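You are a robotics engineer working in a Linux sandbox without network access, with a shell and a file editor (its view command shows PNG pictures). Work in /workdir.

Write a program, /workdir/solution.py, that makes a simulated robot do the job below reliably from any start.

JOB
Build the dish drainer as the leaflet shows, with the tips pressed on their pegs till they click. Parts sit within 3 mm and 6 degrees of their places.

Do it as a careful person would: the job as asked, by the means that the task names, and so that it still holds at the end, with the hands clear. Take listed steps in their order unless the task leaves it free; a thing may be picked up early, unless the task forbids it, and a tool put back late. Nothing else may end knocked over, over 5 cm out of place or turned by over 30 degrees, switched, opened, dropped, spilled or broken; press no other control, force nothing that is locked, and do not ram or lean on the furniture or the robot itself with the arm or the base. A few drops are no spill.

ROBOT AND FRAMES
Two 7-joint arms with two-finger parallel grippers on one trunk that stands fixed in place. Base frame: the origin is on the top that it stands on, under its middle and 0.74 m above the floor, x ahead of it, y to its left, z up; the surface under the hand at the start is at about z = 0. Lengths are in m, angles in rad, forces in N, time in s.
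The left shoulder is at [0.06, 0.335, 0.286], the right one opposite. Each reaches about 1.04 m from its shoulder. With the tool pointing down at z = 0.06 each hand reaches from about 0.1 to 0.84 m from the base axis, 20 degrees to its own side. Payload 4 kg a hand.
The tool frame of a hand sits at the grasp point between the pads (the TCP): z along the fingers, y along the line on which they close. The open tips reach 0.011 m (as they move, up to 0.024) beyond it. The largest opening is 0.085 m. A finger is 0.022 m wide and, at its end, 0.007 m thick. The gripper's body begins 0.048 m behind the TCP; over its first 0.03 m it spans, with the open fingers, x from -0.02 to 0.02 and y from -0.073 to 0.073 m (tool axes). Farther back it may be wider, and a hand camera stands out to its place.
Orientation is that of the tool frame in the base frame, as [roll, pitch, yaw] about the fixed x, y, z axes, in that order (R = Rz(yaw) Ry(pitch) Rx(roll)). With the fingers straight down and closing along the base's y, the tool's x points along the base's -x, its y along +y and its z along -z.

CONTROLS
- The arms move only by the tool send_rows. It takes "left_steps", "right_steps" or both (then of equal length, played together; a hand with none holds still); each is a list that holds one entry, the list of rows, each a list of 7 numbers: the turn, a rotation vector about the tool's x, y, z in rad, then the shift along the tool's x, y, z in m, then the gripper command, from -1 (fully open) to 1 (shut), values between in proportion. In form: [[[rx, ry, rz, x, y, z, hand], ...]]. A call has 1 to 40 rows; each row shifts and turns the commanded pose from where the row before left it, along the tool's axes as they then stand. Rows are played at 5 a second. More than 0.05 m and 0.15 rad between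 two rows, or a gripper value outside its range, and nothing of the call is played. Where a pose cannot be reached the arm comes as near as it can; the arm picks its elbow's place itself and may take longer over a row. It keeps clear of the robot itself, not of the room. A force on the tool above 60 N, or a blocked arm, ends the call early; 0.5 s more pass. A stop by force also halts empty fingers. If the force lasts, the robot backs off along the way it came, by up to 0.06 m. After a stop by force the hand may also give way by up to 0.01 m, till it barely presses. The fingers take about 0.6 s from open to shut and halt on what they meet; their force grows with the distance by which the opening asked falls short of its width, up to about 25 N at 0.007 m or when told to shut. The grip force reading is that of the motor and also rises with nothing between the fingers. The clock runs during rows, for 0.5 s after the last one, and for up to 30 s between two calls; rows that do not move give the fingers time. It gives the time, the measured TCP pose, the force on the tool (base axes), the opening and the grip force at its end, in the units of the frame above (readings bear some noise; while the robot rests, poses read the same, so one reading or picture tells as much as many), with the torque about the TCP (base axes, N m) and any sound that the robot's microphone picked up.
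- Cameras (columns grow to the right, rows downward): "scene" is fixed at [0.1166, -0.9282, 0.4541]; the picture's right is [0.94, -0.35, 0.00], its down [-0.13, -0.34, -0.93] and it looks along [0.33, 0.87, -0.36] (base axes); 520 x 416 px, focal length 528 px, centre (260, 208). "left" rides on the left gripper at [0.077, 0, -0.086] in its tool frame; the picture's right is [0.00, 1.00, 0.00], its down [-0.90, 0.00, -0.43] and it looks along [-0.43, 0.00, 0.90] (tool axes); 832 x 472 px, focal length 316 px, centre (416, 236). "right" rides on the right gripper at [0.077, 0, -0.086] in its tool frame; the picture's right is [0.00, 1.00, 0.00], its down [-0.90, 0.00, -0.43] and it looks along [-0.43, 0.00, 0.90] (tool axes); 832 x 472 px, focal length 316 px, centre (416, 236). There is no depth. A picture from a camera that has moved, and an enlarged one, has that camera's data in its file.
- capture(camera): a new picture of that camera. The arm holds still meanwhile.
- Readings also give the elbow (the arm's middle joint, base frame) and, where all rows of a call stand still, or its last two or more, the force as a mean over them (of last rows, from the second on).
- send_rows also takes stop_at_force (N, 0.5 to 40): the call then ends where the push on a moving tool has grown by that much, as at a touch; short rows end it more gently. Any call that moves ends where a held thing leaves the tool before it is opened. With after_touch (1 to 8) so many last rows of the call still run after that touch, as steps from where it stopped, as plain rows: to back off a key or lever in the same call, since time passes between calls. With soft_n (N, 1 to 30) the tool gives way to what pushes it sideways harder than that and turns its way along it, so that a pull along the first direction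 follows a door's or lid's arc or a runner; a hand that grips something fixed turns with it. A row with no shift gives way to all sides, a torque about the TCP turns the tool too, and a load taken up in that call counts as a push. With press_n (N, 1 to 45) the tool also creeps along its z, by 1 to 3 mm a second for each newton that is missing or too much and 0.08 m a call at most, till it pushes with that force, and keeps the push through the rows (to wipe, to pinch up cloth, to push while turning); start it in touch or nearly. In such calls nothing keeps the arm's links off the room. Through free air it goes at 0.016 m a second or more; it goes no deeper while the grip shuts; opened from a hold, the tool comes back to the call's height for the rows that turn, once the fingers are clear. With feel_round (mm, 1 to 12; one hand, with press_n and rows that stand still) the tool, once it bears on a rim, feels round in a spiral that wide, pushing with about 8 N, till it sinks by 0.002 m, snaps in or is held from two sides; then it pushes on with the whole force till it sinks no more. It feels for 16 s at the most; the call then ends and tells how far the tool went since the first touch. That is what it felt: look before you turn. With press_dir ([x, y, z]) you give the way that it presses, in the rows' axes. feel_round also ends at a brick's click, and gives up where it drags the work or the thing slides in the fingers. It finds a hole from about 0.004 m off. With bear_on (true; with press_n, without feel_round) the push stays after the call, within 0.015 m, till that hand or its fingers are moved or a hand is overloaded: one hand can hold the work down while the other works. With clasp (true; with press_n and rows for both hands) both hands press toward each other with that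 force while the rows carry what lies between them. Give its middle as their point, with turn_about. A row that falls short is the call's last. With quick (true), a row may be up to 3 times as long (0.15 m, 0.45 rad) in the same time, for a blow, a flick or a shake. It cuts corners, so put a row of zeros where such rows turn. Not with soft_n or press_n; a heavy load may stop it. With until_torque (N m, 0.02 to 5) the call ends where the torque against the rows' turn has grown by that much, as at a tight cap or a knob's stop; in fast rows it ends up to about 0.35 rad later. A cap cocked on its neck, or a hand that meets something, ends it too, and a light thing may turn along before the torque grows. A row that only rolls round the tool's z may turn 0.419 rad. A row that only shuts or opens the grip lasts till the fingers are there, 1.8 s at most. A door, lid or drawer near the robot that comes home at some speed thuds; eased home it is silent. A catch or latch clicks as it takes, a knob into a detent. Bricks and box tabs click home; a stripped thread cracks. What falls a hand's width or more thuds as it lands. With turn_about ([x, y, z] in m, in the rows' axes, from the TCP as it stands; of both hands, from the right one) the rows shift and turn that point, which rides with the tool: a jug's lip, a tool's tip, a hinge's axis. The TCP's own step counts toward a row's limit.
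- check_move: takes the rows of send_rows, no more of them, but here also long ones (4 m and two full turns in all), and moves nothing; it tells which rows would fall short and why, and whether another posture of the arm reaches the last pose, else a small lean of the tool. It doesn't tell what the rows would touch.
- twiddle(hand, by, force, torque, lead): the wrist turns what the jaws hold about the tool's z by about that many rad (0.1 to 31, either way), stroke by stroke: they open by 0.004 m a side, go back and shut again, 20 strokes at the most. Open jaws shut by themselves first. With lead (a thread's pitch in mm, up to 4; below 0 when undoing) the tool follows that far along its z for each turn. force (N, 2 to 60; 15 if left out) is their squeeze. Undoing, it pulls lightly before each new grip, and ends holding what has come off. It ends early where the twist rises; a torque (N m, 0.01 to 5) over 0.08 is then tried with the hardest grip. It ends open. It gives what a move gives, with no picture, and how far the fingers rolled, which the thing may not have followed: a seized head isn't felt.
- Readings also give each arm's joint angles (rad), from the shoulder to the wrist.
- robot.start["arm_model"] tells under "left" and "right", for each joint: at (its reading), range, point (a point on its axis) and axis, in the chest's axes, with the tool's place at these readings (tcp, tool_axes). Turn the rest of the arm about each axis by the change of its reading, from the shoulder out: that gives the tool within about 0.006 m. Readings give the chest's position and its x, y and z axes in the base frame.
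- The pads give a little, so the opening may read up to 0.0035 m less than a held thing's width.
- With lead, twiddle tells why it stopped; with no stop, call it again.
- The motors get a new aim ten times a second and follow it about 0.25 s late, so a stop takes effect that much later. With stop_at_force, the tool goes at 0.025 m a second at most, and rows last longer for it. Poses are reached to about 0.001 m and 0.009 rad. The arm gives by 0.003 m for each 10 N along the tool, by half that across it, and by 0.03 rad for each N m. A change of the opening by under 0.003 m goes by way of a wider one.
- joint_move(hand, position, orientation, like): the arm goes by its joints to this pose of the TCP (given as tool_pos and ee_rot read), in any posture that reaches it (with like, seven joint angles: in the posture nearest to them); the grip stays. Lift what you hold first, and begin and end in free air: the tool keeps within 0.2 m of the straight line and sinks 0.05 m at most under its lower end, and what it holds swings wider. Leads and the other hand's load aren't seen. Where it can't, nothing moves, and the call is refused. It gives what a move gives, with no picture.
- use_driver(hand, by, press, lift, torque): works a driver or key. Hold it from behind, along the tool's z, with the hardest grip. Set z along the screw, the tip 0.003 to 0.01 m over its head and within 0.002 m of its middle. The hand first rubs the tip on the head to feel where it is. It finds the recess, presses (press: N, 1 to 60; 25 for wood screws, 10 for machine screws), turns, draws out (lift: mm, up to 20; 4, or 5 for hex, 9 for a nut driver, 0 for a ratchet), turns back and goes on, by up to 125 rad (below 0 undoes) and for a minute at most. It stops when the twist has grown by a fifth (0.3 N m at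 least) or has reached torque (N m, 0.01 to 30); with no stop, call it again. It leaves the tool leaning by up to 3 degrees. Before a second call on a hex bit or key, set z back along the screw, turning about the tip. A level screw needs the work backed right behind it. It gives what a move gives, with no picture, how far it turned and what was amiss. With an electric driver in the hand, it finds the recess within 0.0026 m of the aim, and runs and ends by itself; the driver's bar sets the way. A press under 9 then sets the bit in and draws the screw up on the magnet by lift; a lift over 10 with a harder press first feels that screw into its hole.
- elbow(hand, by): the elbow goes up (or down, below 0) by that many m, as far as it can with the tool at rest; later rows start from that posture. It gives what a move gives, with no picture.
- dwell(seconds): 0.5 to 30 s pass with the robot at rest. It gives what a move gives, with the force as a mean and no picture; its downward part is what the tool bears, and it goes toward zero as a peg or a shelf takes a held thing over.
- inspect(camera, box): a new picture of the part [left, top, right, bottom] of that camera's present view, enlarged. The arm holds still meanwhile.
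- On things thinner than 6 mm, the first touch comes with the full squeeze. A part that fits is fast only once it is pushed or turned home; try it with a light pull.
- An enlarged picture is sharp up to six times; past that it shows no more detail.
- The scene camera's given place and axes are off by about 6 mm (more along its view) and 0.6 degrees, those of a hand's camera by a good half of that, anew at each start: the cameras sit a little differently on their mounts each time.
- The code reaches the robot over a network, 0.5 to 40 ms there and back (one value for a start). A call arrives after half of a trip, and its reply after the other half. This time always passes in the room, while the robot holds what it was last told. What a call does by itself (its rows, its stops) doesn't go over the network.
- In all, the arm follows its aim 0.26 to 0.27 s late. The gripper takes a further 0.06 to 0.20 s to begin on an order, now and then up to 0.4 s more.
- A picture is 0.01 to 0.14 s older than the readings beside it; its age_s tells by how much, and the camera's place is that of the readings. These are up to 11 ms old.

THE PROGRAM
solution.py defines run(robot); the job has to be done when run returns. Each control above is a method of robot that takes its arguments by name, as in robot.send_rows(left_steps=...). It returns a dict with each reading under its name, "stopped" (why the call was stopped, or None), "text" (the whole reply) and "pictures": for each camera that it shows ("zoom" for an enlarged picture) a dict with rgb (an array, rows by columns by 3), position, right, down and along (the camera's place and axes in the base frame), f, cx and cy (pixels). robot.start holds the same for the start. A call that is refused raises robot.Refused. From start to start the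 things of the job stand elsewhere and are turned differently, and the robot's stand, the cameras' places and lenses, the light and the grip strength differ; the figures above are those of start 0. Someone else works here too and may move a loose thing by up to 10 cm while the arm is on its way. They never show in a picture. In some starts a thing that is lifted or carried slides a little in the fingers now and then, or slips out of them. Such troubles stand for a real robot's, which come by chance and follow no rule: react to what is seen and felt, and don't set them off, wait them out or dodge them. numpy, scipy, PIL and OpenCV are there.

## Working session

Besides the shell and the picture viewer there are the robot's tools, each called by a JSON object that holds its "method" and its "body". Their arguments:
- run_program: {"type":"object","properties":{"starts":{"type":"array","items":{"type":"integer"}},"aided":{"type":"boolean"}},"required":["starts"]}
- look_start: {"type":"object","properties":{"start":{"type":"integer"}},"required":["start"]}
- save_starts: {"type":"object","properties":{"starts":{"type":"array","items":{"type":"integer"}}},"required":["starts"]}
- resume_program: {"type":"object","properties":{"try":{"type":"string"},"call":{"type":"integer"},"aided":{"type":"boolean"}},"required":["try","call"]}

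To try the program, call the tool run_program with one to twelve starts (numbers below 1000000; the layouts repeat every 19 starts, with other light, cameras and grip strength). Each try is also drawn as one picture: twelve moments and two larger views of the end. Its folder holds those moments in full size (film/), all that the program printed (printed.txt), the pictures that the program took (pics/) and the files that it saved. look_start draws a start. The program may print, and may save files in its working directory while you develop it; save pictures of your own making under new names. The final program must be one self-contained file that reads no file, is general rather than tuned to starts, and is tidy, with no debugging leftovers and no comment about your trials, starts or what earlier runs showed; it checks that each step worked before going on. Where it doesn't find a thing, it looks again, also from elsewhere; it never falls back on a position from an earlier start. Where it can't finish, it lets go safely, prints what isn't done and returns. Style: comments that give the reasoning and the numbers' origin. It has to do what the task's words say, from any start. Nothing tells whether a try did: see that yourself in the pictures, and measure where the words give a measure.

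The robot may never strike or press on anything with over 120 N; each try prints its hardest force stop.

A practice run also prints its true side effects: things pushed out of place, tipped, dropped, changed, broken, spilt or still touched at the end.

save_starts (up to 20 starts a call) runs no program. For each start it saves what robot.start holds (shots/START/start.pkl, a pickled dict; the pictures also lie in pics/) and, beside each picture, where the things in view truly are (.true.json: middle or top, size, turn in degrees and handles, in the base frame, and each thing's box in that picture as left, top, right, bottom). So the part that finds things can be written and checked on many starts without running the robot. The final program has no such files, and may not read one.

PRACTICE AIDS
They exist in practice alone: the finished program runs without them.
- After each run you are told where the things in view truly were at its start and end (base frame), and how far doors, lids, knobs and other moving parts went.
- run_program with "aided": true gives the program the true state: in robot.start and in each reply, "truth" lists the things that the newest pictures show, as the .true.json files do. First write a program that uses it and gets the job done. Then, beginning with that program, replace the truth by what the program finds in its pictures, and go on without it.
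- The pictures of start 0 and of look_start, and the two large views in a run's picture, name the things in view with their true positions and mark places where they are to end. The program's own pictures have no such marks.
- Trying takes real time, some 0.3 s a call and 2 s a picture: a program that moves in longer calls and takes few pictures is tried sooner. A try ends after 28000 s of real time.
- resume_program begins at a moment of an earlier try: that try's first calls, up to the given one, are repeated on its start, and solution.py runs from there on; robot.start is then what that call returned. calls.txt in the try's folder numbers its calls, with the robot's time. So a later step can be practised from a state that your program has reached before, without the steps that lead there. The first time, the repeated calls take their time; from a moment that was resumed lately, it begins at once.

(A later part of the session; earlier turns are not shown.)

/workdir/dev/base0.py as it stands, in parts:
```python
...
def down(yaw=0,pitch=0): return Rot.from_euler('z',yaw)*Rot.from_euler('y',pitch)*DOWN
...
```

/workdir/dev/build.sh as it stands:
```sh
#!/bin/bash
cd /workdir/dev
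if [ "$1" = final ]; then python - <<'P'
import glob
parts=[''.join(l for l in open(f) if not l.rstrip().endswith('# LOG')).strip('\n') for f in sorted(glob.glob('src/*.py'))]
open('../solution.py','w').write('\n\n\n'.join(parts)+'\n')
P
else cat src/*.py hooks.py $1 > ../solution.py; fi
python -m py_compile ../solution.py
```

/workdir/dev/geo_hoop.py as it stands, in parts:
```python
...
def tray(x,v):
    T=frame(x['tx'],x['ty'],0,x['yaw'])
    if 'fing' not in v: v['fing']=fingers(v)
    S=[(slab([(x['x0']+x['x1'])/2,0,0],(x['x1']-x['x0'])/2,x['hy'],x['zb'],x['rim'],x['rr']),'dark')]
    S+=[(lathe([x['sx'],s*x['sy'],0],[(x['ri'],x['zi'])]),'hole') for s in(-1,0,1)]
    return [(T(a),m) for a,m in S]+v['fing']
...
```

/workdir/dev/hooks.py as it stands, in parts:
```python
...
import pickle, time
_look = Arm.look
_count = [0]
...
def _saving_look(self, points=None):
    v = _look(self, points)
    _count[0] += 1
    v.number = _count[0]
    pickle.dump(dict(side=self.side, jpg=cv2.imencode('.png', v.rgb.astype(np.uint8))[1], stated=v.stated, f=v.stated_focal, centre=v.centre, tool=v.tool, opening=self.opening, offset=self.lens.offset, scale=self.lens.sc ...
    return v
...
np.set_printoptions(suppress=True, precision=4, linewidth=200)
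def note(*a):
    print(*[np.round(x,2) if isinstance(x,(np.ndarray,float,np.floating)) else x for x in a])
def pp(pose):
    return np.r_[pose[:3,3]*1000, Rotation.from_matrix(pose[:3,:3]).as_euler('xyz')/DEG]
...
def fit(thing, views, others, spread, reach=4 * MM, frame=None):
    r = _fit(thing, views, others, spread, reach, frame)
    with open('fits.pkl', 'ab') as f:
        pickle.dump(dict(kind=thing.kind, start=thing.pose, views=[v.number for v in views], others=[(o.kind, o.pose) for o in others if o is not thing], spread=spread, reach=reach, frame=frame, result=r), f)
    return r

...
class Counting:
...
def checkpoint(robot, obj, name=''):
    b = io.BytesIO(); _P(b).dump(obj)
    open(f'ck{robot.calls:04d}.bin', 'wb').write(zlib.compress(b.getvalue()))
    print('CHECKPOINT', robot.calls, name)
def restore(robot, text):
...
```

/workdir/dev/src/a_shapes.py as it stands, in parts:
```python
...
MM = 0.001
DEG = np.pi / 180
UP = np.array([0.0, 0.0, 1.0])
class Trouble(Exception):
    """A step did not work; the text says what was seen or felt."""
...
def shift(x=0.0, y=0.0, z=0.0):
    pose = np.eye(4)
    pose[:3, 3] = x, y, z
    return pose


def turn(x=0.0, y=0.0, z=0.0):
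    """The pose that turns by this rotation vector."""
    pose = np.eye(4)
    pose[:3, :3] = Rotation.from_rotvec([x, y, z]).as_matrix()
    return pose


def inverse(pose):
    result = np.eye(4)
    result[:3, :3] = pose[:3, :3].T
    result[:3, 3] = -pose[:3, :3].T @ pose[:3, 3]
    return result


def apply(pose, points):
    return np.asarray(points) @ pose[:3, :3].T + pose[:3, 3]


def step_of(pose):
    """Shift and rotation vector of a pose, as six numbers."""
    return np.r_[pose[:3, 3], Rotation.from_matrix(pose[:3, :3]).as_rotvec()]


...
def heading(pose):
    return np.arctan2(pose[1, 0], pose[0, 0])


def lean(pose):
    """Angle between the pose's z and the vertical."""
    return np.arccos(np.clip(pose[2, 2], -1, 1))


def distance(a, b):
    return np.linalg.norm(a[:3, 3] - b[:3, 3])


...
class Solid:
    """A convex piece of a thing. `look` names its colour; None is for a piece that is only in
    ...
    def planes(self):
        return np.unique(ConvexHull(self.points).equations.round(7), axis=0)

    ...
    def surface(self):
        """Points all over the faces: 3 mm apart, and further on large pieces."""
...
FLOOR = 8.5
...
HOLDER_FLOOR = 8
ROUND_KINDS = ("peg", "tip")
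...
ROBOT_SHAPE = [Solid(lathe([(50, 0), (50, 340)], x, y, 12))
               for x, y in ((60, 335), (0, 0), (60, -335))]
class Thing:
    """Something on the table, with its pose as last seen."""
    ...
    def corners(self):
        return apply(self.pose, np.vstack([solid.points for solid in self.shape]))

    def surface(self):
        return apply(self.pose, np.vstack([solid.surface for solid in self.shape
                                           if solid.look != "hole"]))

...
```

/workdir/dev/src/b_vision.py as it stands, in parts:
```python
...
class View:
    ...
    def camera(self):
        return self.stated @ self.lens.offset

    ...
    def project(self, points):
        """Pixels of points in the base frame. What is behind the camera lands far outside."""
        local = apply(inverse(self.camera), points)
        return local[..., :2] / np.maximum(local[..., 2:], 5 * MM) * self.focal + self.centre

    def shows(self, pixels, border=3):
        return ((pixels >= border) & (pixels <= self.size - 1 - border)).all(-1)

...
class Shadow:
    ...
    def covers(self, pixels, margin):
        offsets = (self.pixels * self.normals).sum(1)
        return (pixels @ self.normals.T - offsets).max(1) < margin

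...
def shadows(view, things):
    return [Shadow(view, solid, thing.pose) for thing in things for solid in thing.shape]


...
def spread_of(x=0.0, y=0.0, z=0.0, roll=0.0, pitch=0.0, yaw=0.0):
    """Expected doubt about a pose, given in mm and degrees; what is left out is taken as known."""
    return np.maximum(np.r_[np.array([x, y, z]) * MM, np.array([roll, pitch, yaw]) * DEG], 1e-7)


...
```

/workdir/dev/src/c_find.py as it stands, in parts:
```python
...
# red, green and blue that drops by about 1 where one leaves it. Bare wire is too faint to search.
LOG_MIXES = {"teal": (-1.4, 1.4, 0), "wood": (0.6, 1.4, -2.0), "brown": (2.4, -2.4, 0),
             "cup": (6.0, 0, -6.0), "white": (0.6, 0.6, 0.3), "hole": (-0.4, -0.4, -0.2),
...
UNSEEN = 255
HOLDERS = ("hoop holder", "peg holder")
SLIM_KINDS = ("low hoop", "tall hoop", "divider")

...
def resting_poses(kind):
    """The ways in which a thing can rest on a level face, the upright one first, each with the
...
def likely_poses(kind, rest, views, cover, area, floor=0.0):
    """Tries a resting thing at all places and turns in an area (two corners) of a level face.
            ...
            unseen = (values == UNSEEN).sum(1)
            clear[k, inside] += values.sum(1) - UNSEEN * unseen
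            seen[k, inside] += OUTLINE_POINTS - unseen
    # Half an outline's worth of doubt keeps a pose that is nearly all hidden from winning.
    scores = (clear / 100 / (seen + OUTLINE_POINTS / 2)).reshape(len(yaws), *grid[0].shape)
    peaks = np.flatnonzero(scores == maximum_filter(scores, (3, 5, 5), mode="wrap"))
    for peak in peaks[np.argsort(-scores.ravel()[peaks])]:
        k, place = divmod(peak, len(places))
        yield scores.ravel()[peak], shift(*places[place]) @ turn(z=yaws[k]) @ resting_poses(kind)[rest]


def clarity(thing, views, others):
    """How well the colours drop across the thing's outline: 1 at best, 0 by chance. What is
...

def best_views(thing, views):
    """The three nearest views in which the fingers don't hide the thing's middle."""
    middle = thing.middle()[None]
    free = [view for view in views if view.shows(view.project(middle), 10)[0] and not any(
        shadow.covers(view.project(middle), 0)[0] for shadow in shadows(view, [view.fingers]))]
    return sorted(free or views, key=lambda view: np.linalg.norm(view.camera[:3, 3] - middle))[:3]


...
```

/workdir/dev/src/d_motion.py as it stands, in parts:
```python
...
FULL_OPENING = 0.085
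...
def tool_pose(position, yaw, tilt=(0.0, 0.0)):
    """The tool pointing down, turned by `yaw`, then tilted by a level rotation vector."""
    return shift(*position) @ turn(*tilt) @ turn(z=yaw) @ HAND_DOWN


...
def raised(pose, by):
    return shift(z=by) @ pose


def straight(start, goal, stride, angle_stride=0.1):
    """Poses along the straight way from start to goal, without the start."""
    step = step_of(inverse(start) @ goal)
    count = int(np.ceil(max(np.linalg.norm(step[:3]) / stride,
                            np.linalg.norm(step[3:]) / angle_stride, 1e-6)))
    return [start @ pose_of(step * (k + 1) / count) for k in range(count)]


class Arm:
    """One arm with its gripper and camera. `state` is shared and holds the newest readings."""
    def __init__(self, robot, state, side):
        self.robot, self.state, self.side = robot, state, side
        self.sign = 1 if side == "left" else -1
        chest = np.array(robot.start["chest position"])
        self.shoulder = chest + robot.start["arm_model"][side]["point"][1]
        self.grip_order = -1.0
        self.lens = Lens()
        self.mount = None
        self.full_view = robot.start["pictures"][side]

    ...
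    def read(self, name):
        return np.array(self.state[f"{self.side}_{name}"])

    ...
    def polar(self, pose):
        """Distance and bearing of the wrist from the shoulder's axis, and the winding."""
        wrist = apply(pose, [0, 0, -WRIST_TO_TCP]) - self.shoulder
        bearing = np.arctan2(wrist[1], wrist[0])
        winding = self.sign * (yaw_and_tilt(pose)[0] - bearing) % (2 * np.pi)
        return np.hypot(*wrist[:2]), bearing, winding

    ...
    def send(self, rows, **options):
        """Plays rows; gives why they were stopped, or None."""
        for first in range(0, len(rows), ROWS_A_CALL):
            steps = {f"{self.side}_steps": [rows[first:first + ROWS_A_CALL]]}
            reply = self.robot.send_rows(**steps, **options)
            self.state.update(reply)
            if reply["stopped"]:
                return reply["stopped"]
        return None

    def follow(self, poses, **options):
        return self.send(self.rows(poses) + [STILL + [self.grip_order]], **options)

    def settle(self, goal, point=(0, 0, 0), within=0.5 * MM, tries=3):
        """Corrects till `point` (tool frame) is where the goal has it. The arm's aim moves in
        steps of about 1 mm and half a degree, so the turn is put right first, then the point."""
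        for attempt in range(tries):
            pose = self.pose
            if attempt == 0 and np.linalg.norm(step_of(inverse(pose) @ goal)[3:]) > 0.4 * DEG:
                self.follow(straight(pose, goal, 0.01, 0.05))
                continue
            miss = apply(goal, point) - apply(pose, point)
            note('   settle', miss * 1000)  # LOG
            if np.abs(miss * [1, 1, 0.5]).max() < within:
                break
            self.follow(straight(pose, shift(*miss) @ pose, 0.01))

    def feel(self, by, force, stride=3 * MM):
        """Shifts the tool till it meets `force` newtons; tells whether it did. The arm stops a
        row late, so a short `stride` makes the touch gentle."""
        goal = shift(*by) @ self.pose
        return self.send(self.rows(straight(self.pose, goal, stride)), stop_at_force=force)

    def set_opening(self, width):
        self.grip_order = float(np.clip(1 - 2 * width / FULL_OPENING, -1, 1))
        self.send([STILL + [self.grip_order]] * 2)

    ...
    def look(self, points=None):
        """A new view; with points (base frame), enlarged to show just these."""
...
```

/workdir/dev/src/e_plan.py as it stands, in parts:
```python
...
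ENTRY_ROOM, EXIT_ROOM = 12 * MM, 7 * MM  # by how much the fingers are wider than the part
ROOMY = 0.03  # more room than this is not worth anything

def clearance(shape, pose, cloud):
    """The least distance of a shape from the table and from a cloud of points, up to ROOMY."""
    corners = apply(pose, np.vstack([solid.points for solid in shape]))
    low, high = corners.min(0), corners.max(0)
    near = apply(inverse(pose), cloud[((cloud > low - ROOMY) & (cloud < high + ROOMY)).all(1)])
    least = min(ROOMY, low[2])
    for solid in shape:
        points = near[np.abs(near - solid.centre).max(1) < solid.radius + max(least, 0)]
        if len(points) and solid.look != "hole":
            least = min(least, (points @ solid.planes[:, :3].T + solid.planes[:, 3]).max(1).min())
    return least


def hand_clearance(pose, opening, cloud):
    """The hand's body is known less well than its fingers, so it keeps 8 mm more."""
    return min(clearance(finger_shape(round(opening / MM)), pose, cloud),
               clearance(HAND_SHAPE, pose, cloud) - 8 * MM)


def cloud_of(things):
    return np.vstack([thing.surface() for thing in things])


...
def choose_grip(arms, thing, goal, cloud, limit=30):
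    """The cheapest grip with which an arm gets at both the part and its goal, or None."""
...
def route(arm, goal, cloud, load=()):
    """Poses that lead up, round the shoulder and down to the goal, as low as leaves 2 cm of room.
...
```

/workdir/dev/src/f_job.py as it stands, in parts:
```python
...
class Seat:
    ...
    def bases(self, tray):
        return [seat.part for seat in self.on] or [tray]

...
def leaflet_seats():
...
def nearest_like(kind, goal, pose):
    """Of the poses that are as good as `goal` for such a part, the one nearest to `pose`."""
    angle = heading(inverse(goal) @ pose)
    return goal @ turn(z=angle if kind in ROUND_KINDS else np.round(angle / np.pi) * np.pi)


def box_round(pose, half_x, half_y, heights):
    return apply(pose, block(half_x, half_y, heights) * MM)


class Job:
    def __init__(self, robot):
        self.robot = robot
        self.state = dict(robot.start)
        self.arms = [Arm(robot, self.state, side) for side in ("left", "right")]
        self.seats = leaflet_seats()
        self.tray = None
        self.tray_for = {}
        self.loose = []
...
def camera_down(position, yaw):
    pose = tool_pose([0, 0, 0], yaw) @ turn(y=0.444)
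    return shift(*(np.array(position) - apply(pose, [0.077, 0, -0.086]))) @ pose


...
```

View /workdir/tmp/o.png

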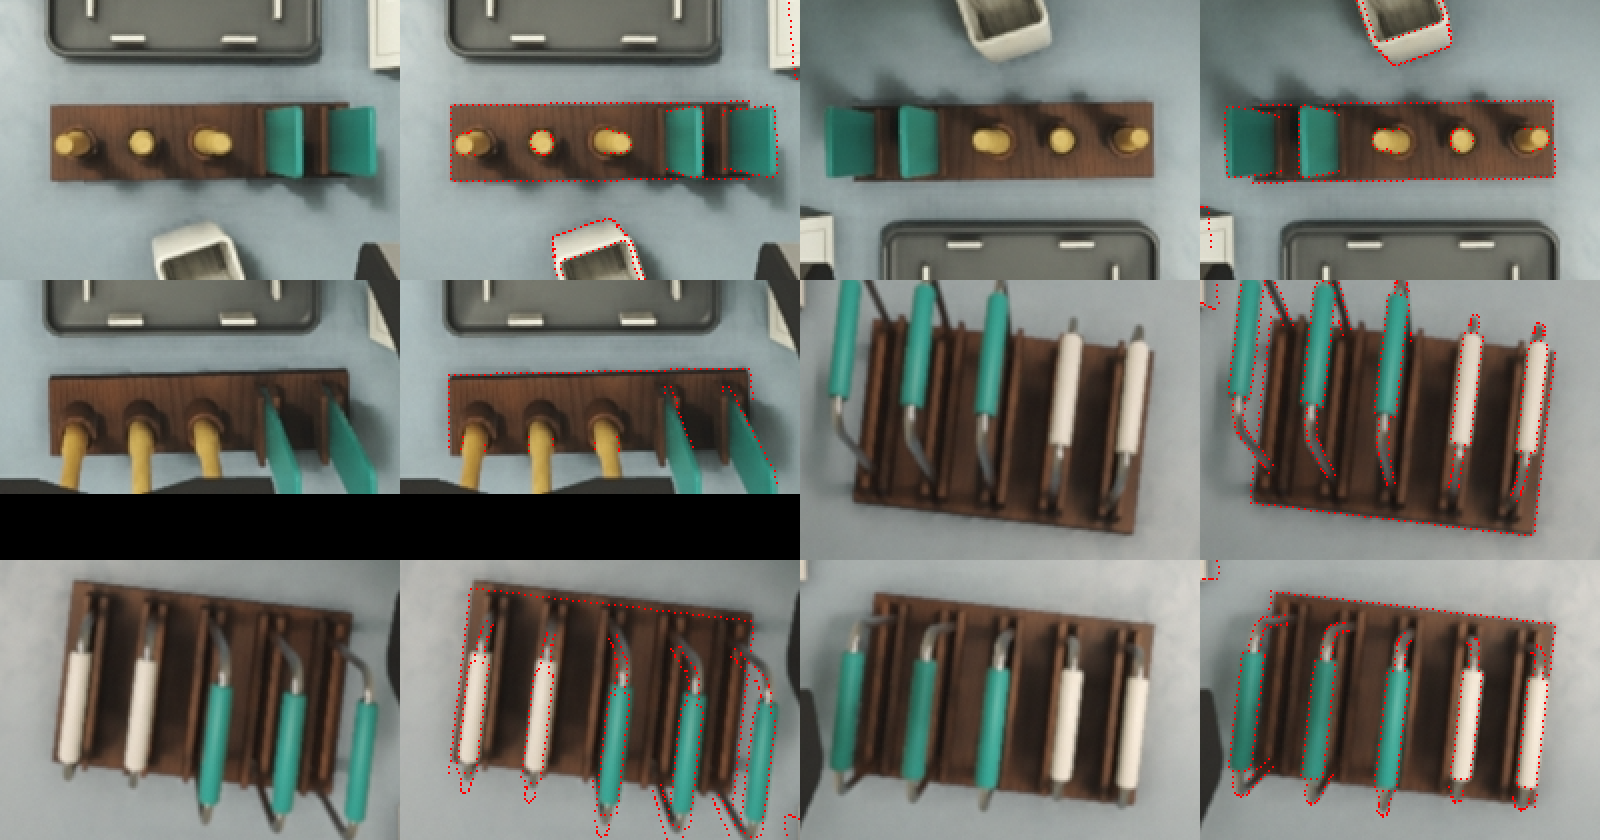

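```bash
cd /workdir/dev; python - <<'P'
s=open('src/c_find.py').read()
s=s.replace('"wood": (0.6, 1.4, -2.0)','"wood": (0.2, 2.0, -2.0)')
a=s.index('def best_views'); 
s=s[:a]+'''def open_views(thing, views):
    """The three nearest views in which the fingers don't hide the thing's middle."""
    middle = thing.middle()[None]
    free = [view for view in views if view.shows(view.project(middle), 10)[0] and not any(
        shadow.covers(view.project(middle), 0)[0] for shadow in shadows(view, [view.fingers]))]
    return sorted(free, key=lambda view: np.linalg.norm(view.camera[:3, 3] - middle))[:3]


def refit(thing, views, others, doubt_mm):
    """Fits a thing that rests as it is believed to, and gives its clarity then. Parts in a
    holder may lean a little."""
    views = open_views(thing, views) or views
    sway = 3 if thing.kind in SLIM_KINDS and lean(thing.pose) < 0.2 else 0
    spin = 0 if thing.kind in ROUND_KINDS and abs(thing.pose[2, 2]) > 0.9 else doubt_mm
    foot = shift(*thing.middle()[:2], thing.corners()[:, 2].min()) @ turn(z=heading(thing.pose))
    thing.pose = fit(thing, views, others, spread_of(doubt_mm, doubt_mm, 0.3, sway, 0, spin),
                     doubt_mm * MM, foot)[0]
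    return clarity(thing, views, others)


def overlaps(thing, others):
    """Whether a tenth of the thing would be well inside other things."""
    points = thing.surface()
    inside = np.zeros(len(points), bool)
    for other in others:
        local = apply(inverse(other.pose), points)
        for solid in other.shape:
            if solid.look != "hole" and (np.abs(local - solid.centre) < solid.radius).all(1).any():
                inside |= (local @ solid.planes[:, :3].T + solid.planes[:, 3]).max(1) < -MM
    return inside.mean() > 0.1


def candidates(kind, count, views, others, area, floor=0.0, rest=0):
    """What may be things of a kind, besides the others that are known: (clarity, thing) for some
    more than `count`. A raised floor is that of a holder or of the tray, which then hide nothing."""
    beside = [other for other in others if not (floor and other.kind in CARRIERS)]
    found = []
    for pose in itertools.islice(likely_poses(kind, rest, views, beside, area, floor), 2 * count + 3):
        thing = Thing(kind, pose)
        if not overlaps(thing, [other for value, other in found if value > SURE]):
            value = refit(thing, views, others, 7)
            if not overlaps(thing, beside):
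                found.append((value, thing))
    return found


def clearest(found, count, least):
    """Up to `count` of the candidates, with at least that clarity and each in its own place."""
    chosen = []
    for value, thing in sorted(found, key=lambda entry: -entry[0]):
        if len(chosen) < count and value > least and not overlaps(thing, chosen) and all(
                np.linalg.norm(thing.middle() - other.middle()) > 0.012 for other in chosen):
            chosen.append(thing)
            thing.value = value  # LOG
    return chosen


def area_round(points, margin):
    return points[:, :2].min(0) - margin, points[:, :2].max(0) + margin
'''
s=s.replace('HOLDERS = ("hoop holder", "peg holder")\n','CARRIERS = ("tray", "hoop holder", "peg holder")\nSURE, LIKELY = 0.65, 0.42  # clarities: chance finds stay under the one, true ones over the other\n')
s=s.replace("        yield scores.ravel()[peak], shift(*places","        yield shift(*places")
open('src/c_find.py','w').write(s)

s=open('src/e_plan.py').read()
s=s.replace('ROOMY = 0.03','WALL_X = 0.77  # the table ends at a wall 0.78 to 0.79 m ahead\nROOMY = 0.03')
s=s.replace("least = min(ROOMY, low[2])","least = min(ROOMY, low[2], WALL_X - high[0])")
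s=s.replace("from the table and from a cloud of points, up to ROOMY","from table, wall and a cloud of points, up to ROOMY")
open('src/e_plan.py','w').write(s)

s=open('src/d_motion.py').read()
s=s.replace('''            self.state.update(reply)
            if reply["stopped"]:''','''            self.state.update(reply)
            self.heard += str(reply.get("heard") or "")
            if reply.get("heard"): note('    heard', reply["heard"])  # LOG
            if reply["stopped"] and "as was asked" not in reply["stopped"]: note('    STOPPED', reply["stopped"][:200])  # LOG
            if reply["stopped"]:''')
s=s.replace('''        self.grip_order = -1.0
''','''        self.grip_order = -1.0
        self.heard = ""
''')
s=s.replace("            note('   settle', miss * 1000)  # LOG\n","")
s=s.replace('''    def set_opening(self''','''    def press(self, force, shifts=((0, 0),) * 6, **options):
        """Bears down with `force` newtons while the tool goes through level shifts."""
        pose = self.pose
        rows = self.rows([shift(x, y) @ pose for x, y in shifts])
        return self.send(rows, press_n=force, press_dir=(-pose[2, :3]).tolist(), **options)

    def set_opening(self''')
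open('src/d_motion.py','w').write(s)

s=open('src/f_job.py').read()
a=s.index('class Job:')
s=s[:a]+'''def camera_down(x, y, height, yaw):
    """The tool's pose with its camera at this place, looking straight down."""
    pose = tool_pose([0, 0, 0], yaw) @ turn(y=np.arctan2(0.43, 0.90))
    return shift(*(np.array([x, y, height]) - apply(pose, [0.077, 0, -0.086]))) @ pose


TABLE = (np.array([0.03, -0.75]), np.array([WALL_X, 0.55]))
# Large things are looked for first: the small ones are then not mixed up with bits of them.
STOCK = {"leaflet": 1, "hoop holder": 1, "peg holder": 1, "tall hoop": 3, "low hoop": 2,
         "divider": 2, "peg": 3, "rail": 2, "cup": 1, "tip": 3}
HOLDER_OF = {"tall hoop": "hoop holder", "low hoop": "hoop holder", "divider": "peg holder",
             "peg": "peg holder"}
# Camera places (x, y, winding in degrees), 0.47 m up, that together show the whole table, and a
# second set for what the first leaves hidden.
SURVEYS = [{"left": [(0.38, 0.30, 270), (0.38, 0.36, 90), (0.38, 0.08, 90)],
            "right": [(0.38, -0.50, 270), (0.38, -0.38, 90), (0.38, -0.12, 90)]},
           {"left": [(0.52, 0.35, 180), (0.30, 0.15, 120), (0.50, 0.10, 90)],
            "right": [(0.55, -0.45, 180), (0.30, -0.55, 120), (0.28, -0.15, 120), (0.52, -0.20, 90)]}]
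ATTEMPTS = 6


class Job:
    def __init__(self, robot):
        self.state = dict(robot.start)
        self.arms = [Arm(robot, self.state, side) for side in ("left", "right")]
        self.seats = leaflet_seats()
        self.tray = None
        self.tray_for = {}
        self.body = Thing("robot", np.eye(4), ROBOT_SHAPE)
        self.loose = []
        self.working = None
        self.grip = None  # while a part is held

    def drainer(self):
        return [thing for thing in [self.tray] + [seat.part for seat in self.seats] if thing]

    def things(self, but=None):
        return [thing for thing in self.drainer() + self.loose + [self.body] if thing is not but]

    def shift_drainer(self, change):
        for thing in self.drainer():
            thing.pose = change @ thing.pose

    # Getting about

    def go(self, arm, goal):
        grip = self.grip if self.grip and self.grip.arm is arm else None
        load = [Solid(apply(grip.held, solid.points) / MM, solid.look)
                for solid in grip.thing.shape] if grip else ()
        self.move(arm, route(arm, goal, cloud_of(self.things(grip and grip.thing)), load))

    def move(self, arm, poses):
        stopped = arm.follow(poses)
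        self.check_hold()
        if stopped:
            raise Trouble(f"the {arm.side} arm was stopped on its way: {stopped}")

    def check_hold(self):
        grip = self.grip
        if grip and grip.arm.opening < max(grip.width - 4 * MM, grip.width / 3):
            grip.thing.pose = grip.arm.pose @ grip.held
            self.grip = None
            raise Lost(grip.thing, "it is not in the fingers")

    def rest_pose(self, arm):
        return camera_down(0.36, arm.sign * 0.42, 0.47, arm.sign * np.pi / 2)

    def take_over(self, arm):
        """Clears the other arm away. The arms disagree by a millimetre or two about where the
        tray is, so the drainer is shifted to where this one found it."""
        if self.working not in (None, arm):
            self.go(self.working, self.rest_pose(self.working))
            if len(self.tray_for) == 2:
                self.shift_drainer(self.tray_for[arm] @ inverse(self.tray_for[self.working]))
        self.working = arm

    def unfold(self):
        for arm in self.arms:
            arm.follow(straight(arm.pose, raised(arm.pose, max(0.40 - arm.pose[2, 3], 0)), 0.04))
        for arm in sorted(self.arms, key=lambda arm: -abs(arm.pose[1, 3])):
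            arm.unfold(self.rest_pose(arm))

    # Finding the things

    def survey(self, spots):
        views = []
        for arm in self.arms:
            self.take_over(arm)
            arm.set_opening(FULL_OPENING)
            for x, y, winding in spots[arm.side]:
                self.go(arm, camera_down(x, y, 0.47, arm.sign * winding * DEG))
                views.append(arm.look())
        return views

    def find_tray(self, views):
        found = clearest(candidates("tray and rim", 1, views, [self.body], TABLE), 1, 0.28)
        if found and self.tray:
            self.shift_drainer(found[0].pose @ inverse(self.tray.pose))
        elif found:
            self.tray = Thing("tray", found[0].pose)
        return bool(found)

    def calibrate(self, arm):
        """Looks at the tray from four sides and two heights, since errors of the camera's mount
        turn with the hand and errors of its aim grow with the distance."""
        self.take_over(arm)
        views = []
        for winding, height, x, half in ((60, 0.25, 0, 175), (140, 0.11, 90, 80),
                                         (220, 0.25, 0, 175), (300, 0.11, 90, 80)):
            middle = self.tray.pose @ shift(x * MM)
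            bearing = arm.polar(middle)[1]
            self.go(arm, tool_pose(middle[:3, 3] + height * UP, bearing + arm.sign * winding * DEG))
            views.append(arm.look(box_round(middle, half, 80, (20,))))
        share = calibrate(arm.lens, self.tray, views, self.things())
        note('calibrated', arm.side, share, pp(self.tray.pose), step_of(arm.lens.offset) * 1000, arm.lens.scale * 100)  # LOG
        self.tray_for[arm] = self.tray.pose
        return share > 0.6

    def missing(self):
        kinds = [thing.kind for thing in self.things()]
        return {kind: count - kinds.count(kind) for kind, count in STOCK.items()
                if count > kinds.count(kind)}

    def take_stock(self, views, area=TABLE):
        """Checks the loose things that the views show, and searches for all that are missing."""
        for thing in list(self.loose):
            if open_views(thing, views):
                trial = Thing(thing.kind, thing.pose)
                value = refit(trial, views, self.things(thing), 4)
                if value > (0.2 if thing.kind == "leaflet" else LIKELY):
                    thing.pose = trial.pose
                else:
                    note('  gone', thing.kind, pp(thing.pose), value)  # LOG
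                    self.loose.remove(thing)
        for kind, count in self.missing().items():
            found = []
            for place, floor, rest in self.hiding_places(kind, area):
                found += candidates(kind, count, views, self.things(), place, floor, rest)
                if len(clearest(found, count, SURE)) == count:
                    break
            self.loose += clearest(found, count, 0.2 if kind == "leaflet" else LIKELY)
            note('  found', kind, *['(%d %d %d | %d %d %d) %.2f' % (*pp(t.pose), t.value) for t in clearest(found, count + 1, 0)])  # LOG

    def hiding_places(self, kind, area):
        """Where and how a thing may rest, the likeliest first: (area, floor, resting pose)."""
        for holder in self.loose:
            if holder.kind == HOLDER_OF.get(kind):
                yield area_round(holder.corners(), 0), HOLDER_FLOOR * MM, 0
        if kind not in HOLDER_OF:
            yield area, 0.0, 0
        if any(seat.kind == kind for seat in self.seats):
            for rest in range(len(resting_poses(kind))):
                if rest or kind == "peg":
                    yield area, 0.0, rest
                yield area_round(self.tray.corners(), 0), FLOOR * MM, rest

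    def get_bearings(self):
        self.unfold()
        views = []
        for spots in SURVEYS:
            views += self.survey(spots)
            if self.find_tray(views):
                break
        else:
            raise Trouble("the tray was not found")
        self.loose = clearest(candidates("leaflet", 1, views, self.things(), TABLE), 1, 0.2)
        for arm in self.arms[::-1]:
            if not (self.calibrate(arm) or self.calibrate(arm)):
                raise Trouble(f"the {arm.side} camera's pictures of the tray don't agree")
        self.take_stock(views)
        if self.missing():
            self.take_stock(views + self.survey(SURVEYS[1]))

    def look_around(self, place):
        """Looks for missing things: first round a place, then over the whole table."""
        arm = self.working
        arm.set_opening(FULL_OPENING)
        views = []
        for x, y in ((0.0, -0.05), (0.07, 0.07), (-0.07, 0.07)):
            x, y = np.clip(place[0] + x, 0.27, 0.55), place[1] + arm.sign * y
            self.go(arm, camera_down(x, y, 0.40, arm.sign * np.pi / 2))
            views.append(arm.look())
        self.take_stock(views, area_round(place[None], 0.22))
        for spots in SURVEYS:
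            if self.missing():
                views += self.survey(spots)
                self.take_stock(views)

    # Taking a part

    def pick(self, grip):
        arm, thing = grip.arm, grip.thing
        self.take_over(arm)
        arm.set_opening(grip.width + ENTRY_ROOM)
        self.go(arm, raised(grip.pick, 0.07))
        believed = thing.pose
        view = arm.look(thing.corners())
        value = refit(thing, [view], self.things(), 6)
        note('  pre-pick', (pp(thing.pose) - pp(believed)), value, view.number)  # LOG
        if value < LIKELY:
            raise Lost(thing, "it is not where it was")
        goal = thing.pose @ inverse(grip.held)
        if hand_clearance(goal, arm.opening, cloud_of(self.things(thing))) < 0:
            raise Trouble("the hand has no room there")
        self.move(arm, straight(arm.pose, raised(goal, 0.032), 0.02))
        arm.settle(raised(goal, 0.032), within=0.8 * MM)
        arm.feel(goal[:3, 3] - arm.pose[:3, 3], 6)
        if distance(arm.pose, goal) > 4 * MM:
            note('  blocked', (arm.pose - goal)[:3, 3] * 1000)  # LOG
            raise Lost(thing, "the fingers met something on their way down")
        arm.set_opening(0)
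        note('  closed', arm.opening * 1000, arm.read('grip_force'), arm.read('force'), (arm.pose - goal)[:3, 3] * 1000)  # LOG
        # The pads square the part up and centre it; along them it stays where it was.
        grip.held = shift(*(inverse(arm.pose) @ goal)[:3, 3] * [1, 0, 1]) @ grip.held
        self.grip = grip
        self.check_hold()
        self.move(arm, straight(arm.pose, raised(arm.pose, 0.035), 0.007))

    # Putting it in

    def aim(self, seat, spread, reach=4 * MM):
        """Measures the part in the fingers and its seat in one picture, so that the errors of arm
        and camera cancel. Gives the tool's pose with the part at home."""
        grip = self.grip
        arm, thing = grip.arm, grip.thing
        thing.pose = arm.pose @ grip.held
        home = seat.pose(self.tray)
        view = arm.look(np.vstack([thing.corners(), Thing(thing.kind, home).corners(),
                                   box_round(home, 45, 45, (20,))]))
        thing.pose = view.tool @ grip.held
        thing.pose, share, length = fit(thing, [view], self.things(), spread, reach,
                                        view.tool @ shift(z=grip.pad))
        note('  held', step_of(shift(z=-grip.pad) @ inverse(view.tool) @ thing.pose @ inverse(grip.held) @ shift(z=grip.pad)) * [1e3, 1e3, 1e3, 57.3, 57.3, 57.3], share, clarity(thing, [view], self.things()), view.number)  # LOG
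        grip.held = inverse(view.tool) @ thing.pose
        for base in seat.bases(self.tray):
            pose, share, length = fit(base, [view], self.things(), spread_of(1.5, 1.5, yaw=0.4),
                                      2.5 * MM, shift(*home[:3, 3]))
            note('  base', base.kind, (pp(pose) - pp(base.pose))[[0, 1, 5]], share, length)  # LOG
            base.pose = pose
        home = nearest_like(seat.kind, seat.pose(self.tray), thing.pose)
        return home @ inverse(grip.held)

    def sink(self, goal, height, force, stride):
        """Lowers the part to `height` over its home or till it meets something. Gives how far
        over its home it then is."""
        grip = self.grip
        foot = grip.held[:3, 3]

        def gap():
            return apply(grip.arm.pose, foot)[2] - apply(goal, foot)[2]

        if gap() > height:
            grip.arm.feel([0, 0, height - gap()], force, stride)
            self.check_hold()
        note('  sink', round(height * 1000), '->', (apply(grip.arm.pose, foot) - apply(goal, foot)) * 1000, grip.arm.read('force'))  # LOG
        return gap()

    def lower(self, seat, goal):
        """Tells whether the part went home."""
        arm = self.grip.arm
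        inside = seat.depth - 5 * MM
        if self.sink(goal, inside, 3, 1.2 * MM) > inside + 1.5 * MM:
            arm.press(3, [(0, 0)] * 2, feel_round=3)
            note('  felt round', ' | '.join(l for l in self.state['text'].split('\\n') if not l.startswith(('left', 'right', 'chest', 'clock')))[:200])  # LOG
            if self.sink(goal, inside, 3, 1.2 * MM) > inside + 2.5 * MM:
                return False
        if seat.kind == "tip":
            self.sink(goal, 0, 4, 1.5 * MM)
            for force in (10, 14, 18):
                if "snap" not in arm.heard:
                    self.sink(goal, -8 * MM, force, 2 * MM)
            return "snap" in arm.heard
        for _ in range(3):
            if self.sink(goal, -3 * MM, 5, 2.5 * MM) < 2 * MM:
                return True
            arm.press(4, soft_n=1.5)
        return False

    def place(self, seat):
        grip = self.grip
        arm, thing = grip.arm, grip.thing
        self.go(arm, raised(grip.place, seat.depth + 0.018))
        roll = 2 if thing.kind.endswith("hoop") else 0.7
        for attempt in range(4):
            for spread in (spread_of(2, 0.7, 1.5, roll, 3, 0.7), spread_of(1, 0.5, 0.5, 1, 1, 0.3)):
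                goal = self.aim(seat, spread)
                arm.settle(raised(goal, seat.depth + 0.004), grip.held[:3, 3])
                self.check_hold()
            arm.heard = ""
            if self.lower(seat, goal):
                return
            self.move(arm, straight(arm.pose, raised(goal, seat.depth + 0.01), 0.005))
        raise Trouble("it does not go in")

    def let_go(self):
        grip, self.grip = self.grip, None
        grip.thing.pose = grip.arm.pose @ grip.held
        grip.arm.set_opening(grip.width + EXIT_ROOM)
        self.move(grip.arm, straight(grip.arm.pose, raised(grip.arm.pose, 0.07), 0.015))

    def accept(self, seat, thing):
        """Looks at the part once it is let go, and takes it as done if it sits in its seat."""
        view = self.working.look(thing.corners())
        thing.pose = nearest_like(seat.kind, seat.pose(self.tray), thing.pose)
        home = thing.pose
        spin = 0 if thing.kind in ROUND_KINDS else 2
        thing.pose, share, length = fit(thing, [view], self.things(), spread_of(1.5, 1.5, 0.3, 1.5, 1.5, spin))
        value = clarity(thing, [view], self.things())
        note('  placed', pp(inverse(home) @ thing.pose), share, value, view.number)  # LOG
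        if value < 0.25:
            raise Lost(thing, "it is not in its seat")
        thing.pose = shift(*(thing.pose - home)[:2, 3]) @ home
        self.loose.remove(thing)
        seat.part = thing

    def install(self, seat):
        best = None
        for thing in self.loose:
            if thing.kind == seat.kind:
                best = choose_grip(self.arms, thing, seat.pose(self.tray), cloud_of(self.things(thing)),
                                   best.cost if best else 30) or best
        if best is None:
            raise Trouble("there is none that a hand can get at")
        note(seat.name, best.arm.side, 'cost', best.cost, pp(best.pick), pp(best.place), self.state['clock'])  # LOG
        self.pick(best)
        self.place(seat)
        self.let_go()
        self.accept(seat, best.thing)

    def put_back(self):
        """Sets a held part down where it came from."""
        grip = self.grip
        self.go(grip.arm, raised(grip.pick, 0.035))
        grip.arm.feel([0, 0, -0.038], 4, 2 * MM)
        self.let_go()

    def work_on(self, seat):
        for attempt in range(ATTEMPTS):
            try:
                return self.install(seat)
            except Trouble as trouble:
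                print(f"{seat.name}: {trouble}")
                if self.grip:
                    self.put_back()
                elif isinstance(trouble, Lost):
                    arm = self.working
                    arm.set_opening(max(arm.opening, 0.012))
                    arm.follow(straight(arm.pose, raised(arm.pose, 0.04), 0.015))
                    self.loose.remove(trouble.thing)
                    self.look_around(trouble.thing.middle())
                else:
                    return None


class Lost(Trouble):
    """A part is not where it was believed to be."""

    def __init__(self, thing, text):
        super().__init__(text)
        self.thing = thing


def run(robot):
    robot = Counting(robot)  # LOG
    job = Job(robot)
    try:
        job.get_bearings()
        for seat in job.seats:
            checkpoint(robot, job, seat.name)  # LOG
            if all(base.part for base in seat.on):
                job.work_on(seat)
        job.go(job.working, job.rest_pose(job.working))
    except Trouble as trouble:
        print(trouble)
    print("Not done:", [seat.name for seat in job.seats if not seat.part])
'''
open('src/f_job.py','w').write(s)
s=open('hooks.py').read()
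s=s.replace('''def note(*a):
    print(*[np.round(x,2) if isinstance(x,(np.ndarray,float,np.floating)) else x for x in a])''','''_print = print
def note(*a):
    with open('log.txt','a') as f: _print(*[np.round(x,2) if isinstance(x,(np.ndarray,float,np.floating)) else x for x in a], file=f)
def print(*a):
    note('PRINT', *a); _print(*[str(x)[:90] for x in a])''')
s=s.replace("    print('CHECKPOINT', robot.calls, name)","    note('CHECKPOINT', robot.calls, name, 'real', int(time.time() - _t0))")
s=s.replace("_look = Arm.look","_t0 = time.time()\n_look = Arm.look")
s=s.replace("cv2.imencode('.png', v.rgb.astype(np.uint8))[1]","cv2.imencode('.jpg', v.rgb.astype(np.uint8), [cv2.IMWRITE_JPEG_QUALITY, 98, cv2.IMWRITE_JPEG_SAMPLING_FACTOR, cv2.IMWRITE_JPEG_SAMPLING_FACTOR_444])[1]")
open('hooks.py','w').write(s)
P
cat > pl.sh <<'P'
#!/bin/bash
cat /workdir/runs/$1*/log.txt | tr -s ' ' | cut -c1-${2:-200}
P
./build.sh; df -h /workdir | tail -1; du -sh /workdir/runs/011_start0
```

```text
/dev/vda        252G  2.1G   80G   3% /
28M	/workdir/runs/011_start0
```

{"method": "run_program", "body": {"starts": [101,102,103,104]}}

```text
start 101: the program ran to its end; ended at 641 s after 325 calls; force stops 0; side effects: none; picture: runs/015_start101/film.png
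truly, at the start (base frame, m): drainer rail middle [0.222, 0.22, 0.011], turned -83.0 degrees; drainer rail middle [0.148, -0.094, 0.011], turned -83.0 degrees; tall plate hoop middle [0.468, 0.318, 0.064], turned -80.0 degrees; tall plate hoop middle [0.426, 0.31, 0.064], turned -80.0 degrees; tall plate hoop middle [0.509, 0.325, 0.064], turned -80.0 degrees; low plate hoop middle [0.383, 0.302, 0.046], turned -80.0 degrees; low plate hoop middle [0.342, 0.295, 0.046], turned -80.0 degrees; glass peg middle [0.306, -0.207, 0.058], turned 86.0 degrees; glass peg middle [0.351, -0.21, 0.058], turned 86.0 degrees; glass peg middle [0.396, -0.213, 0.058], turned 86.0 degrees; cutlery cup middle [0.606, -0.277, 0.04], turned 103.0 degrees; cup divider middle [0.441, -0.216, 0.054], turned -94.0 degrees; cup divider middle [0.485, -0.219, 0.054], turned -94.0 degrees; peg tip middle [0.489, -0.369, 0.01], turned 105.0 degrees; peg tip middle [0.428, -0.345, 0.01], turned 146.0 degrees; peg tip middle [0.162, -0.269, 0.01], turned -40.0 degrees
truly, at the end (base frame, m): drainer rail middle [0.365, 0.088, 0.019], turned -90.0 degrees; drainer rail middle [0.465, 0.088, 0.019], turned -90.0 degrees; tall plate hoop middle [0.415, 0.12, 0.064], turned 0.0 degrees; tall plate hoop middle [0.426, 0.31, 0.064], turned -80.0 degrees; tall plate hoop middle [0.415, 0.088, 0.064], turned 0.0 degrees; low plate hoop middle [0.383, 0.302, 0.046], turned -80.0 degrees; low plate hoop middle [0.415, 0.052, 0.046], turned 0.0 degrees; glass peg middle [0.353, -0.046, 0.058], turned 101.0 degrees; glass peg middle [0.415, -0.046, 0.058], turned 101.0 degrees; glass peg middle [0.477, -0.046, 0.058], turned 101.0 degrees; cutlery cup middle [0.414, -0.106, 0.048], turned 90.0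 degrees; cup divider middle [0.393, -0.107, 0.058], turned -90.0 degrees; cup divider middle [0.435, -0.107, 0.058], turned -90.0 degrees; peg tip middle [0.477, -0.046, 0.105], turned 135.0 degrees; peg tip middle [0.415, -0.046, 0.105], turned 161.0 degrees; peg tip middle [0.353, -0.046, 0.105], turned 51.0 degrees
rail 2: it is not in the fingers
hoop 2: it is not in its seat
hoop 2: there is none that a hand can get at
hoop 1: there is none that a hand can get at
hoop 5: there is none that a hand can get at
Not done: ['hoop 2', 'hoop 1', 'hoop 5']

start 102: the program ran to its end; ended at 688 s after 336 calls; force stops 0; side effects: none; picture: runs/015_start102/film.png
truly, at the start (base frame, m): drainer rail middle [0.184, 0.173, 0.011], turned 16.0 degrees; drainer rail middle [0.172, -0.043, 0.011], turned 135.0 degrees; tall plate hoop middle [0.35, 0.334, 0.064], turned -87.0 degrees; tall plate hoop middle [0.308, 0.332, 0.064], turned -87.0 degrees; tall plate hoop middle [0.392, 0.337, 0.064], turned -87.0 degrees; low plate hoop middle [0.265, 0.33, 0.046], turned -87.0 degrees; low plate hoop middle [0.223, 0.327, 0.046], turned -87.0 degrees; glass peg middle [0.319, -0.232, 0.058], turned 96.0 degrees; glass peg middle [0.364, -0.227, 0.058], turned 96.0 degrees; glass peg middle [0.409, -0.222, 0.058], turned 96.0 degrees; cutlery cup middle [0.508, -0.401, 0.04], turned -142.0 degrees; cup divider middle [0.454, -0.217, 0.054], turned -84.0 degrees; cup divider middle [0.497, -0.213, 0.054], turned -84.0 degrees; peg tip middle [0.223, -0.213, 0.01], turned -40.0 degrees; peg tip middle [0.62, -0.235, 0.01], turned 70.0 degrees; peg holder middle [0.407, -0.222, 0.015], turned -84.0 degrees
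truly, at the end (base frame, m): drainer rail middle [0.365, 0.089, 0.019], turned -90.0 degrees; drainer rail middle [0.465, 0.089, 0.019], turned 90.0 degrees; tall plate hoop middle [0.414, 0.127, 0.064], turned 0.0 degrees; tall plate hoop middle [0.415, 0.161, 0.064], turned 0.0 degrees; tall plate hoop middle [0.414, 0.088, 0.064], turned 0.0 degrees; low plate hoop middle [0.265, 0.33, 0.046], turned -87.0 degrees; low plate hoop middle [0.223, 0.327, 0.046], turned -87.0 degrees; glass peg middle [0.353, -0.046, 0.058], turned 126.0 degrees; glass peg middle [0.415, -0.046, 0.058], turned 125.0 degrees; glass peg middle [0.477, -0.046, 0.058], turned 110.0 degrees; cutlery cup middle [0.414, -0.104, 0.048], turned -90.0 degrees; cup divider middle [0.435, -0.104, 0.058], turned -91.0 degrees; cup divider middle [0.393, -0.104, 0.058], turned -90.0 degrees; peg tip middle [0.415, -0.046, 0.105], turned 50.0 degrees; peg tip middle [0.353, -0.046, 0.105], turned -157.0 degrees; peg tip middle [0.477, -0.046, 0.105], turned 68.0 degrees
hoop 4: it is not where it was
hoop 4: there is none that a hand can get at
hoop 5: there is none that a hand can get at
Not done: ['hoop 4', 'hoop 5']

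start 103: the program ran to its end; ended at 742 s after 366 calls; force stops 0; side effects: none; picture: runs/015_start103/film.png
truly, at the start (base frame, m): drainer rail middle [0.129, 0.081, 0.011], turned 85.0 degrees; drainer rail middle [0.212, -0.088, 0.011], turned -96.0 degrees; tall plate hoop middle [0.395, 0.289, 0.064], turned -114.0 degrees; tall plate hoop middle [0.356, 0.305, 0.064], turned -114.0 degrees; tall plate hoop middle [0.433, 0.272, 0.064], turned -114.0 degrees; low plate hoop middle [0.317, 0.323, 0.046], turned -114.0 degrees; low plate hoop middle [0.278, 0.34, 0.046], turned -114.0 degrees; glass peg middle [0.273, -0.247, 0.058], turned 89.0 degrees; glass peg middle [0.318, -0.248, 0.058], turned 89.0 degrees; glass peg middle [0.363, -0.248, 0.058], turned 89.0 degrees; cutlery cup middle [0.255, -0.513, 0.04], turned 38.0 degrees; cup divider middle [0.409, -0.249, 0.054], turned -91.0 degrees; cup divider middle [0.453, -0.249, 0.054], turned -91.0 degrees; peg tip middle [0.146, -0.251, 0.01], turned -111.0 degrees; peg tip middle [0.459, -0.323, 0.01], turned 142.0 degrees; peg tip middle [0.255, -0.337, 0.01], turned 115.0 degrees
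truly, at the end (base frame, m): drainer rail middle [0.414, 0.038, 0.019], turned 90.0 degrees; drainer rail middle [0.314, 0.038, 0.019], turned -90.0 degrees; tall plate hoop middle [0.365, 0.071, 0.064], turned 0.0 degrees; tall plate hoop middle [0.364, 0.11, 0.064], turned 0.0 degrees; tall plate hoop middle [0.365, 0.035, 0.064], turned 0.0 degrees; low plate hoop middle [0.364, -0.035, 0.046], turned 180.0 degrees; low plate hoop middle [0.365, 0.001, 0.046], turned 0.0 degrees; glass peg middle [0.303, -0.096, 0.058], turned 168.0 degrees; glass peg middle [0.365, -0.096, 0.058], turned 119.0 degrees; glass peg middle [0.427, -0.096, 0.058], turned 104.0 degrees; cutlery cup middle [0.364, -0.155, 0.048], turned 90.0 degrees; cup divider middle [0.385, -0.156, 0.058], turned -90.0 degrees; cup divider middle [0.343, -0.156, 0.058], turned -91.0 degrees; peg tip middle [0.303, -0.096, 0.105], turned -22.0 degrees; peg tip middle [0.427, -0.096, 0.105], turned 154.0 degrees; peg tip middle [0.365, -0.096, 0.105], turned -109.0 degrees
tip 1: it is not in the fingers
Not done: []

start 104: the program ran to its end; ended at 111 s after 29 calls; force stops 0; side effects: none; picture: runs/015_start104/film.png
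truly, at the start (base frame, m): drainer rail middle [0.184, -0.03, 0.011], turned 179.0 degrees; drainer rail middle [0.136, -0.192, 0.011], turned 28.0 degrees; tall plate hoop middle [0.442, 0.152, 0.064], turned -97.0 degrees; tall plate hoop middle [0.401, 0.157, 0.064], turned -97.0 degrees; tall plate hoop middle [0.484, 0.147, 0.064], turned -97.0 degrees; low plate hoop middle [0.357, 0.162, 0.046], turned -97.0 degrees; low plate hoop middle [0.316, 0.167, 0.046], turned -97.0 degrees; glass peg middle [0.341, -0.407, 0.058], turned 91.0 degrees; glass peg middle [0.386, -0.406, 0.058], turned 91.0 degrees; glass peg middle [0.431, -0.406, 0.058], turned 91.0 degrees; cutlery cup middle [0.436, -0.531, 0.04], turned 18.0 degrees; cup divider middle [0.476, -0.405, 0.054], turned -89.0 degrees; cup divider middle [0.52, -0.404, 0.054], turned -89.0 degrees; peg tip middle [0.288, -0.578, 0.01], turned 119.0 degrees; peg tip middle [0.683, -0.408, 0.01], turned -61.0 degrees; peg tip middle [0.324, -0.628, 0.01], turned -162.0 degrees
truly, at the end (base frame, m): drainer rail middle [0.184, -0.03, 0.011], turned 179.0 degrees; drainer rail middle [0.136, -0.192, 0.011], turned 28.0 degrees; tall plate hoop middle [0.442, 0.152, 0.064], turned -97.0 degrees; tall plate hoop middle [0.401, 0.157, 0.064], turned -97.0 degrees; tall plate hoop middle [0.484, 0.147, 0.064], turned -97.0 degrees; low plate hoop middle [0.357, 0.162, 0.046], turned -97.0 degrees; low plate hoop middle [0.316, 0.167, 0.046], turned -97.0 degrees; glass peg middle [0.341, -0.407, 0.058], turned 91.0 degrees; glass peg middle [0.386, -0.406, 0.058], turned 91.0 degrees; glass peg middle [0.431, -0.406, 0.058], turned 91.0 degrees; cutlery cup middle [0.436, -0.531, 0.04], turned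 18.0 degrees; cup divider middle [0.476, -0.405, 0.054], turned -89.0 degrees; cup divider middle [0.52, -0.404, 0.054], turned -89.0 degrees; peg tip middle [0.288, -0.578, 0.01], turned 119.0 degrees; peg tip middle [0.683, -0.408, 0.01], turned -61.0 degrees; peg tip middle [0.324, -0.628, 0.01], turned -162.0 degrees
there is no free way for the hand
Not done: ['rail 1', 'rail 2', 'hoop 4', 'hoop 3', 'hoop 2', 'hoop 1', 'hoop 5', 'peg 1', 'peg 2', '
```

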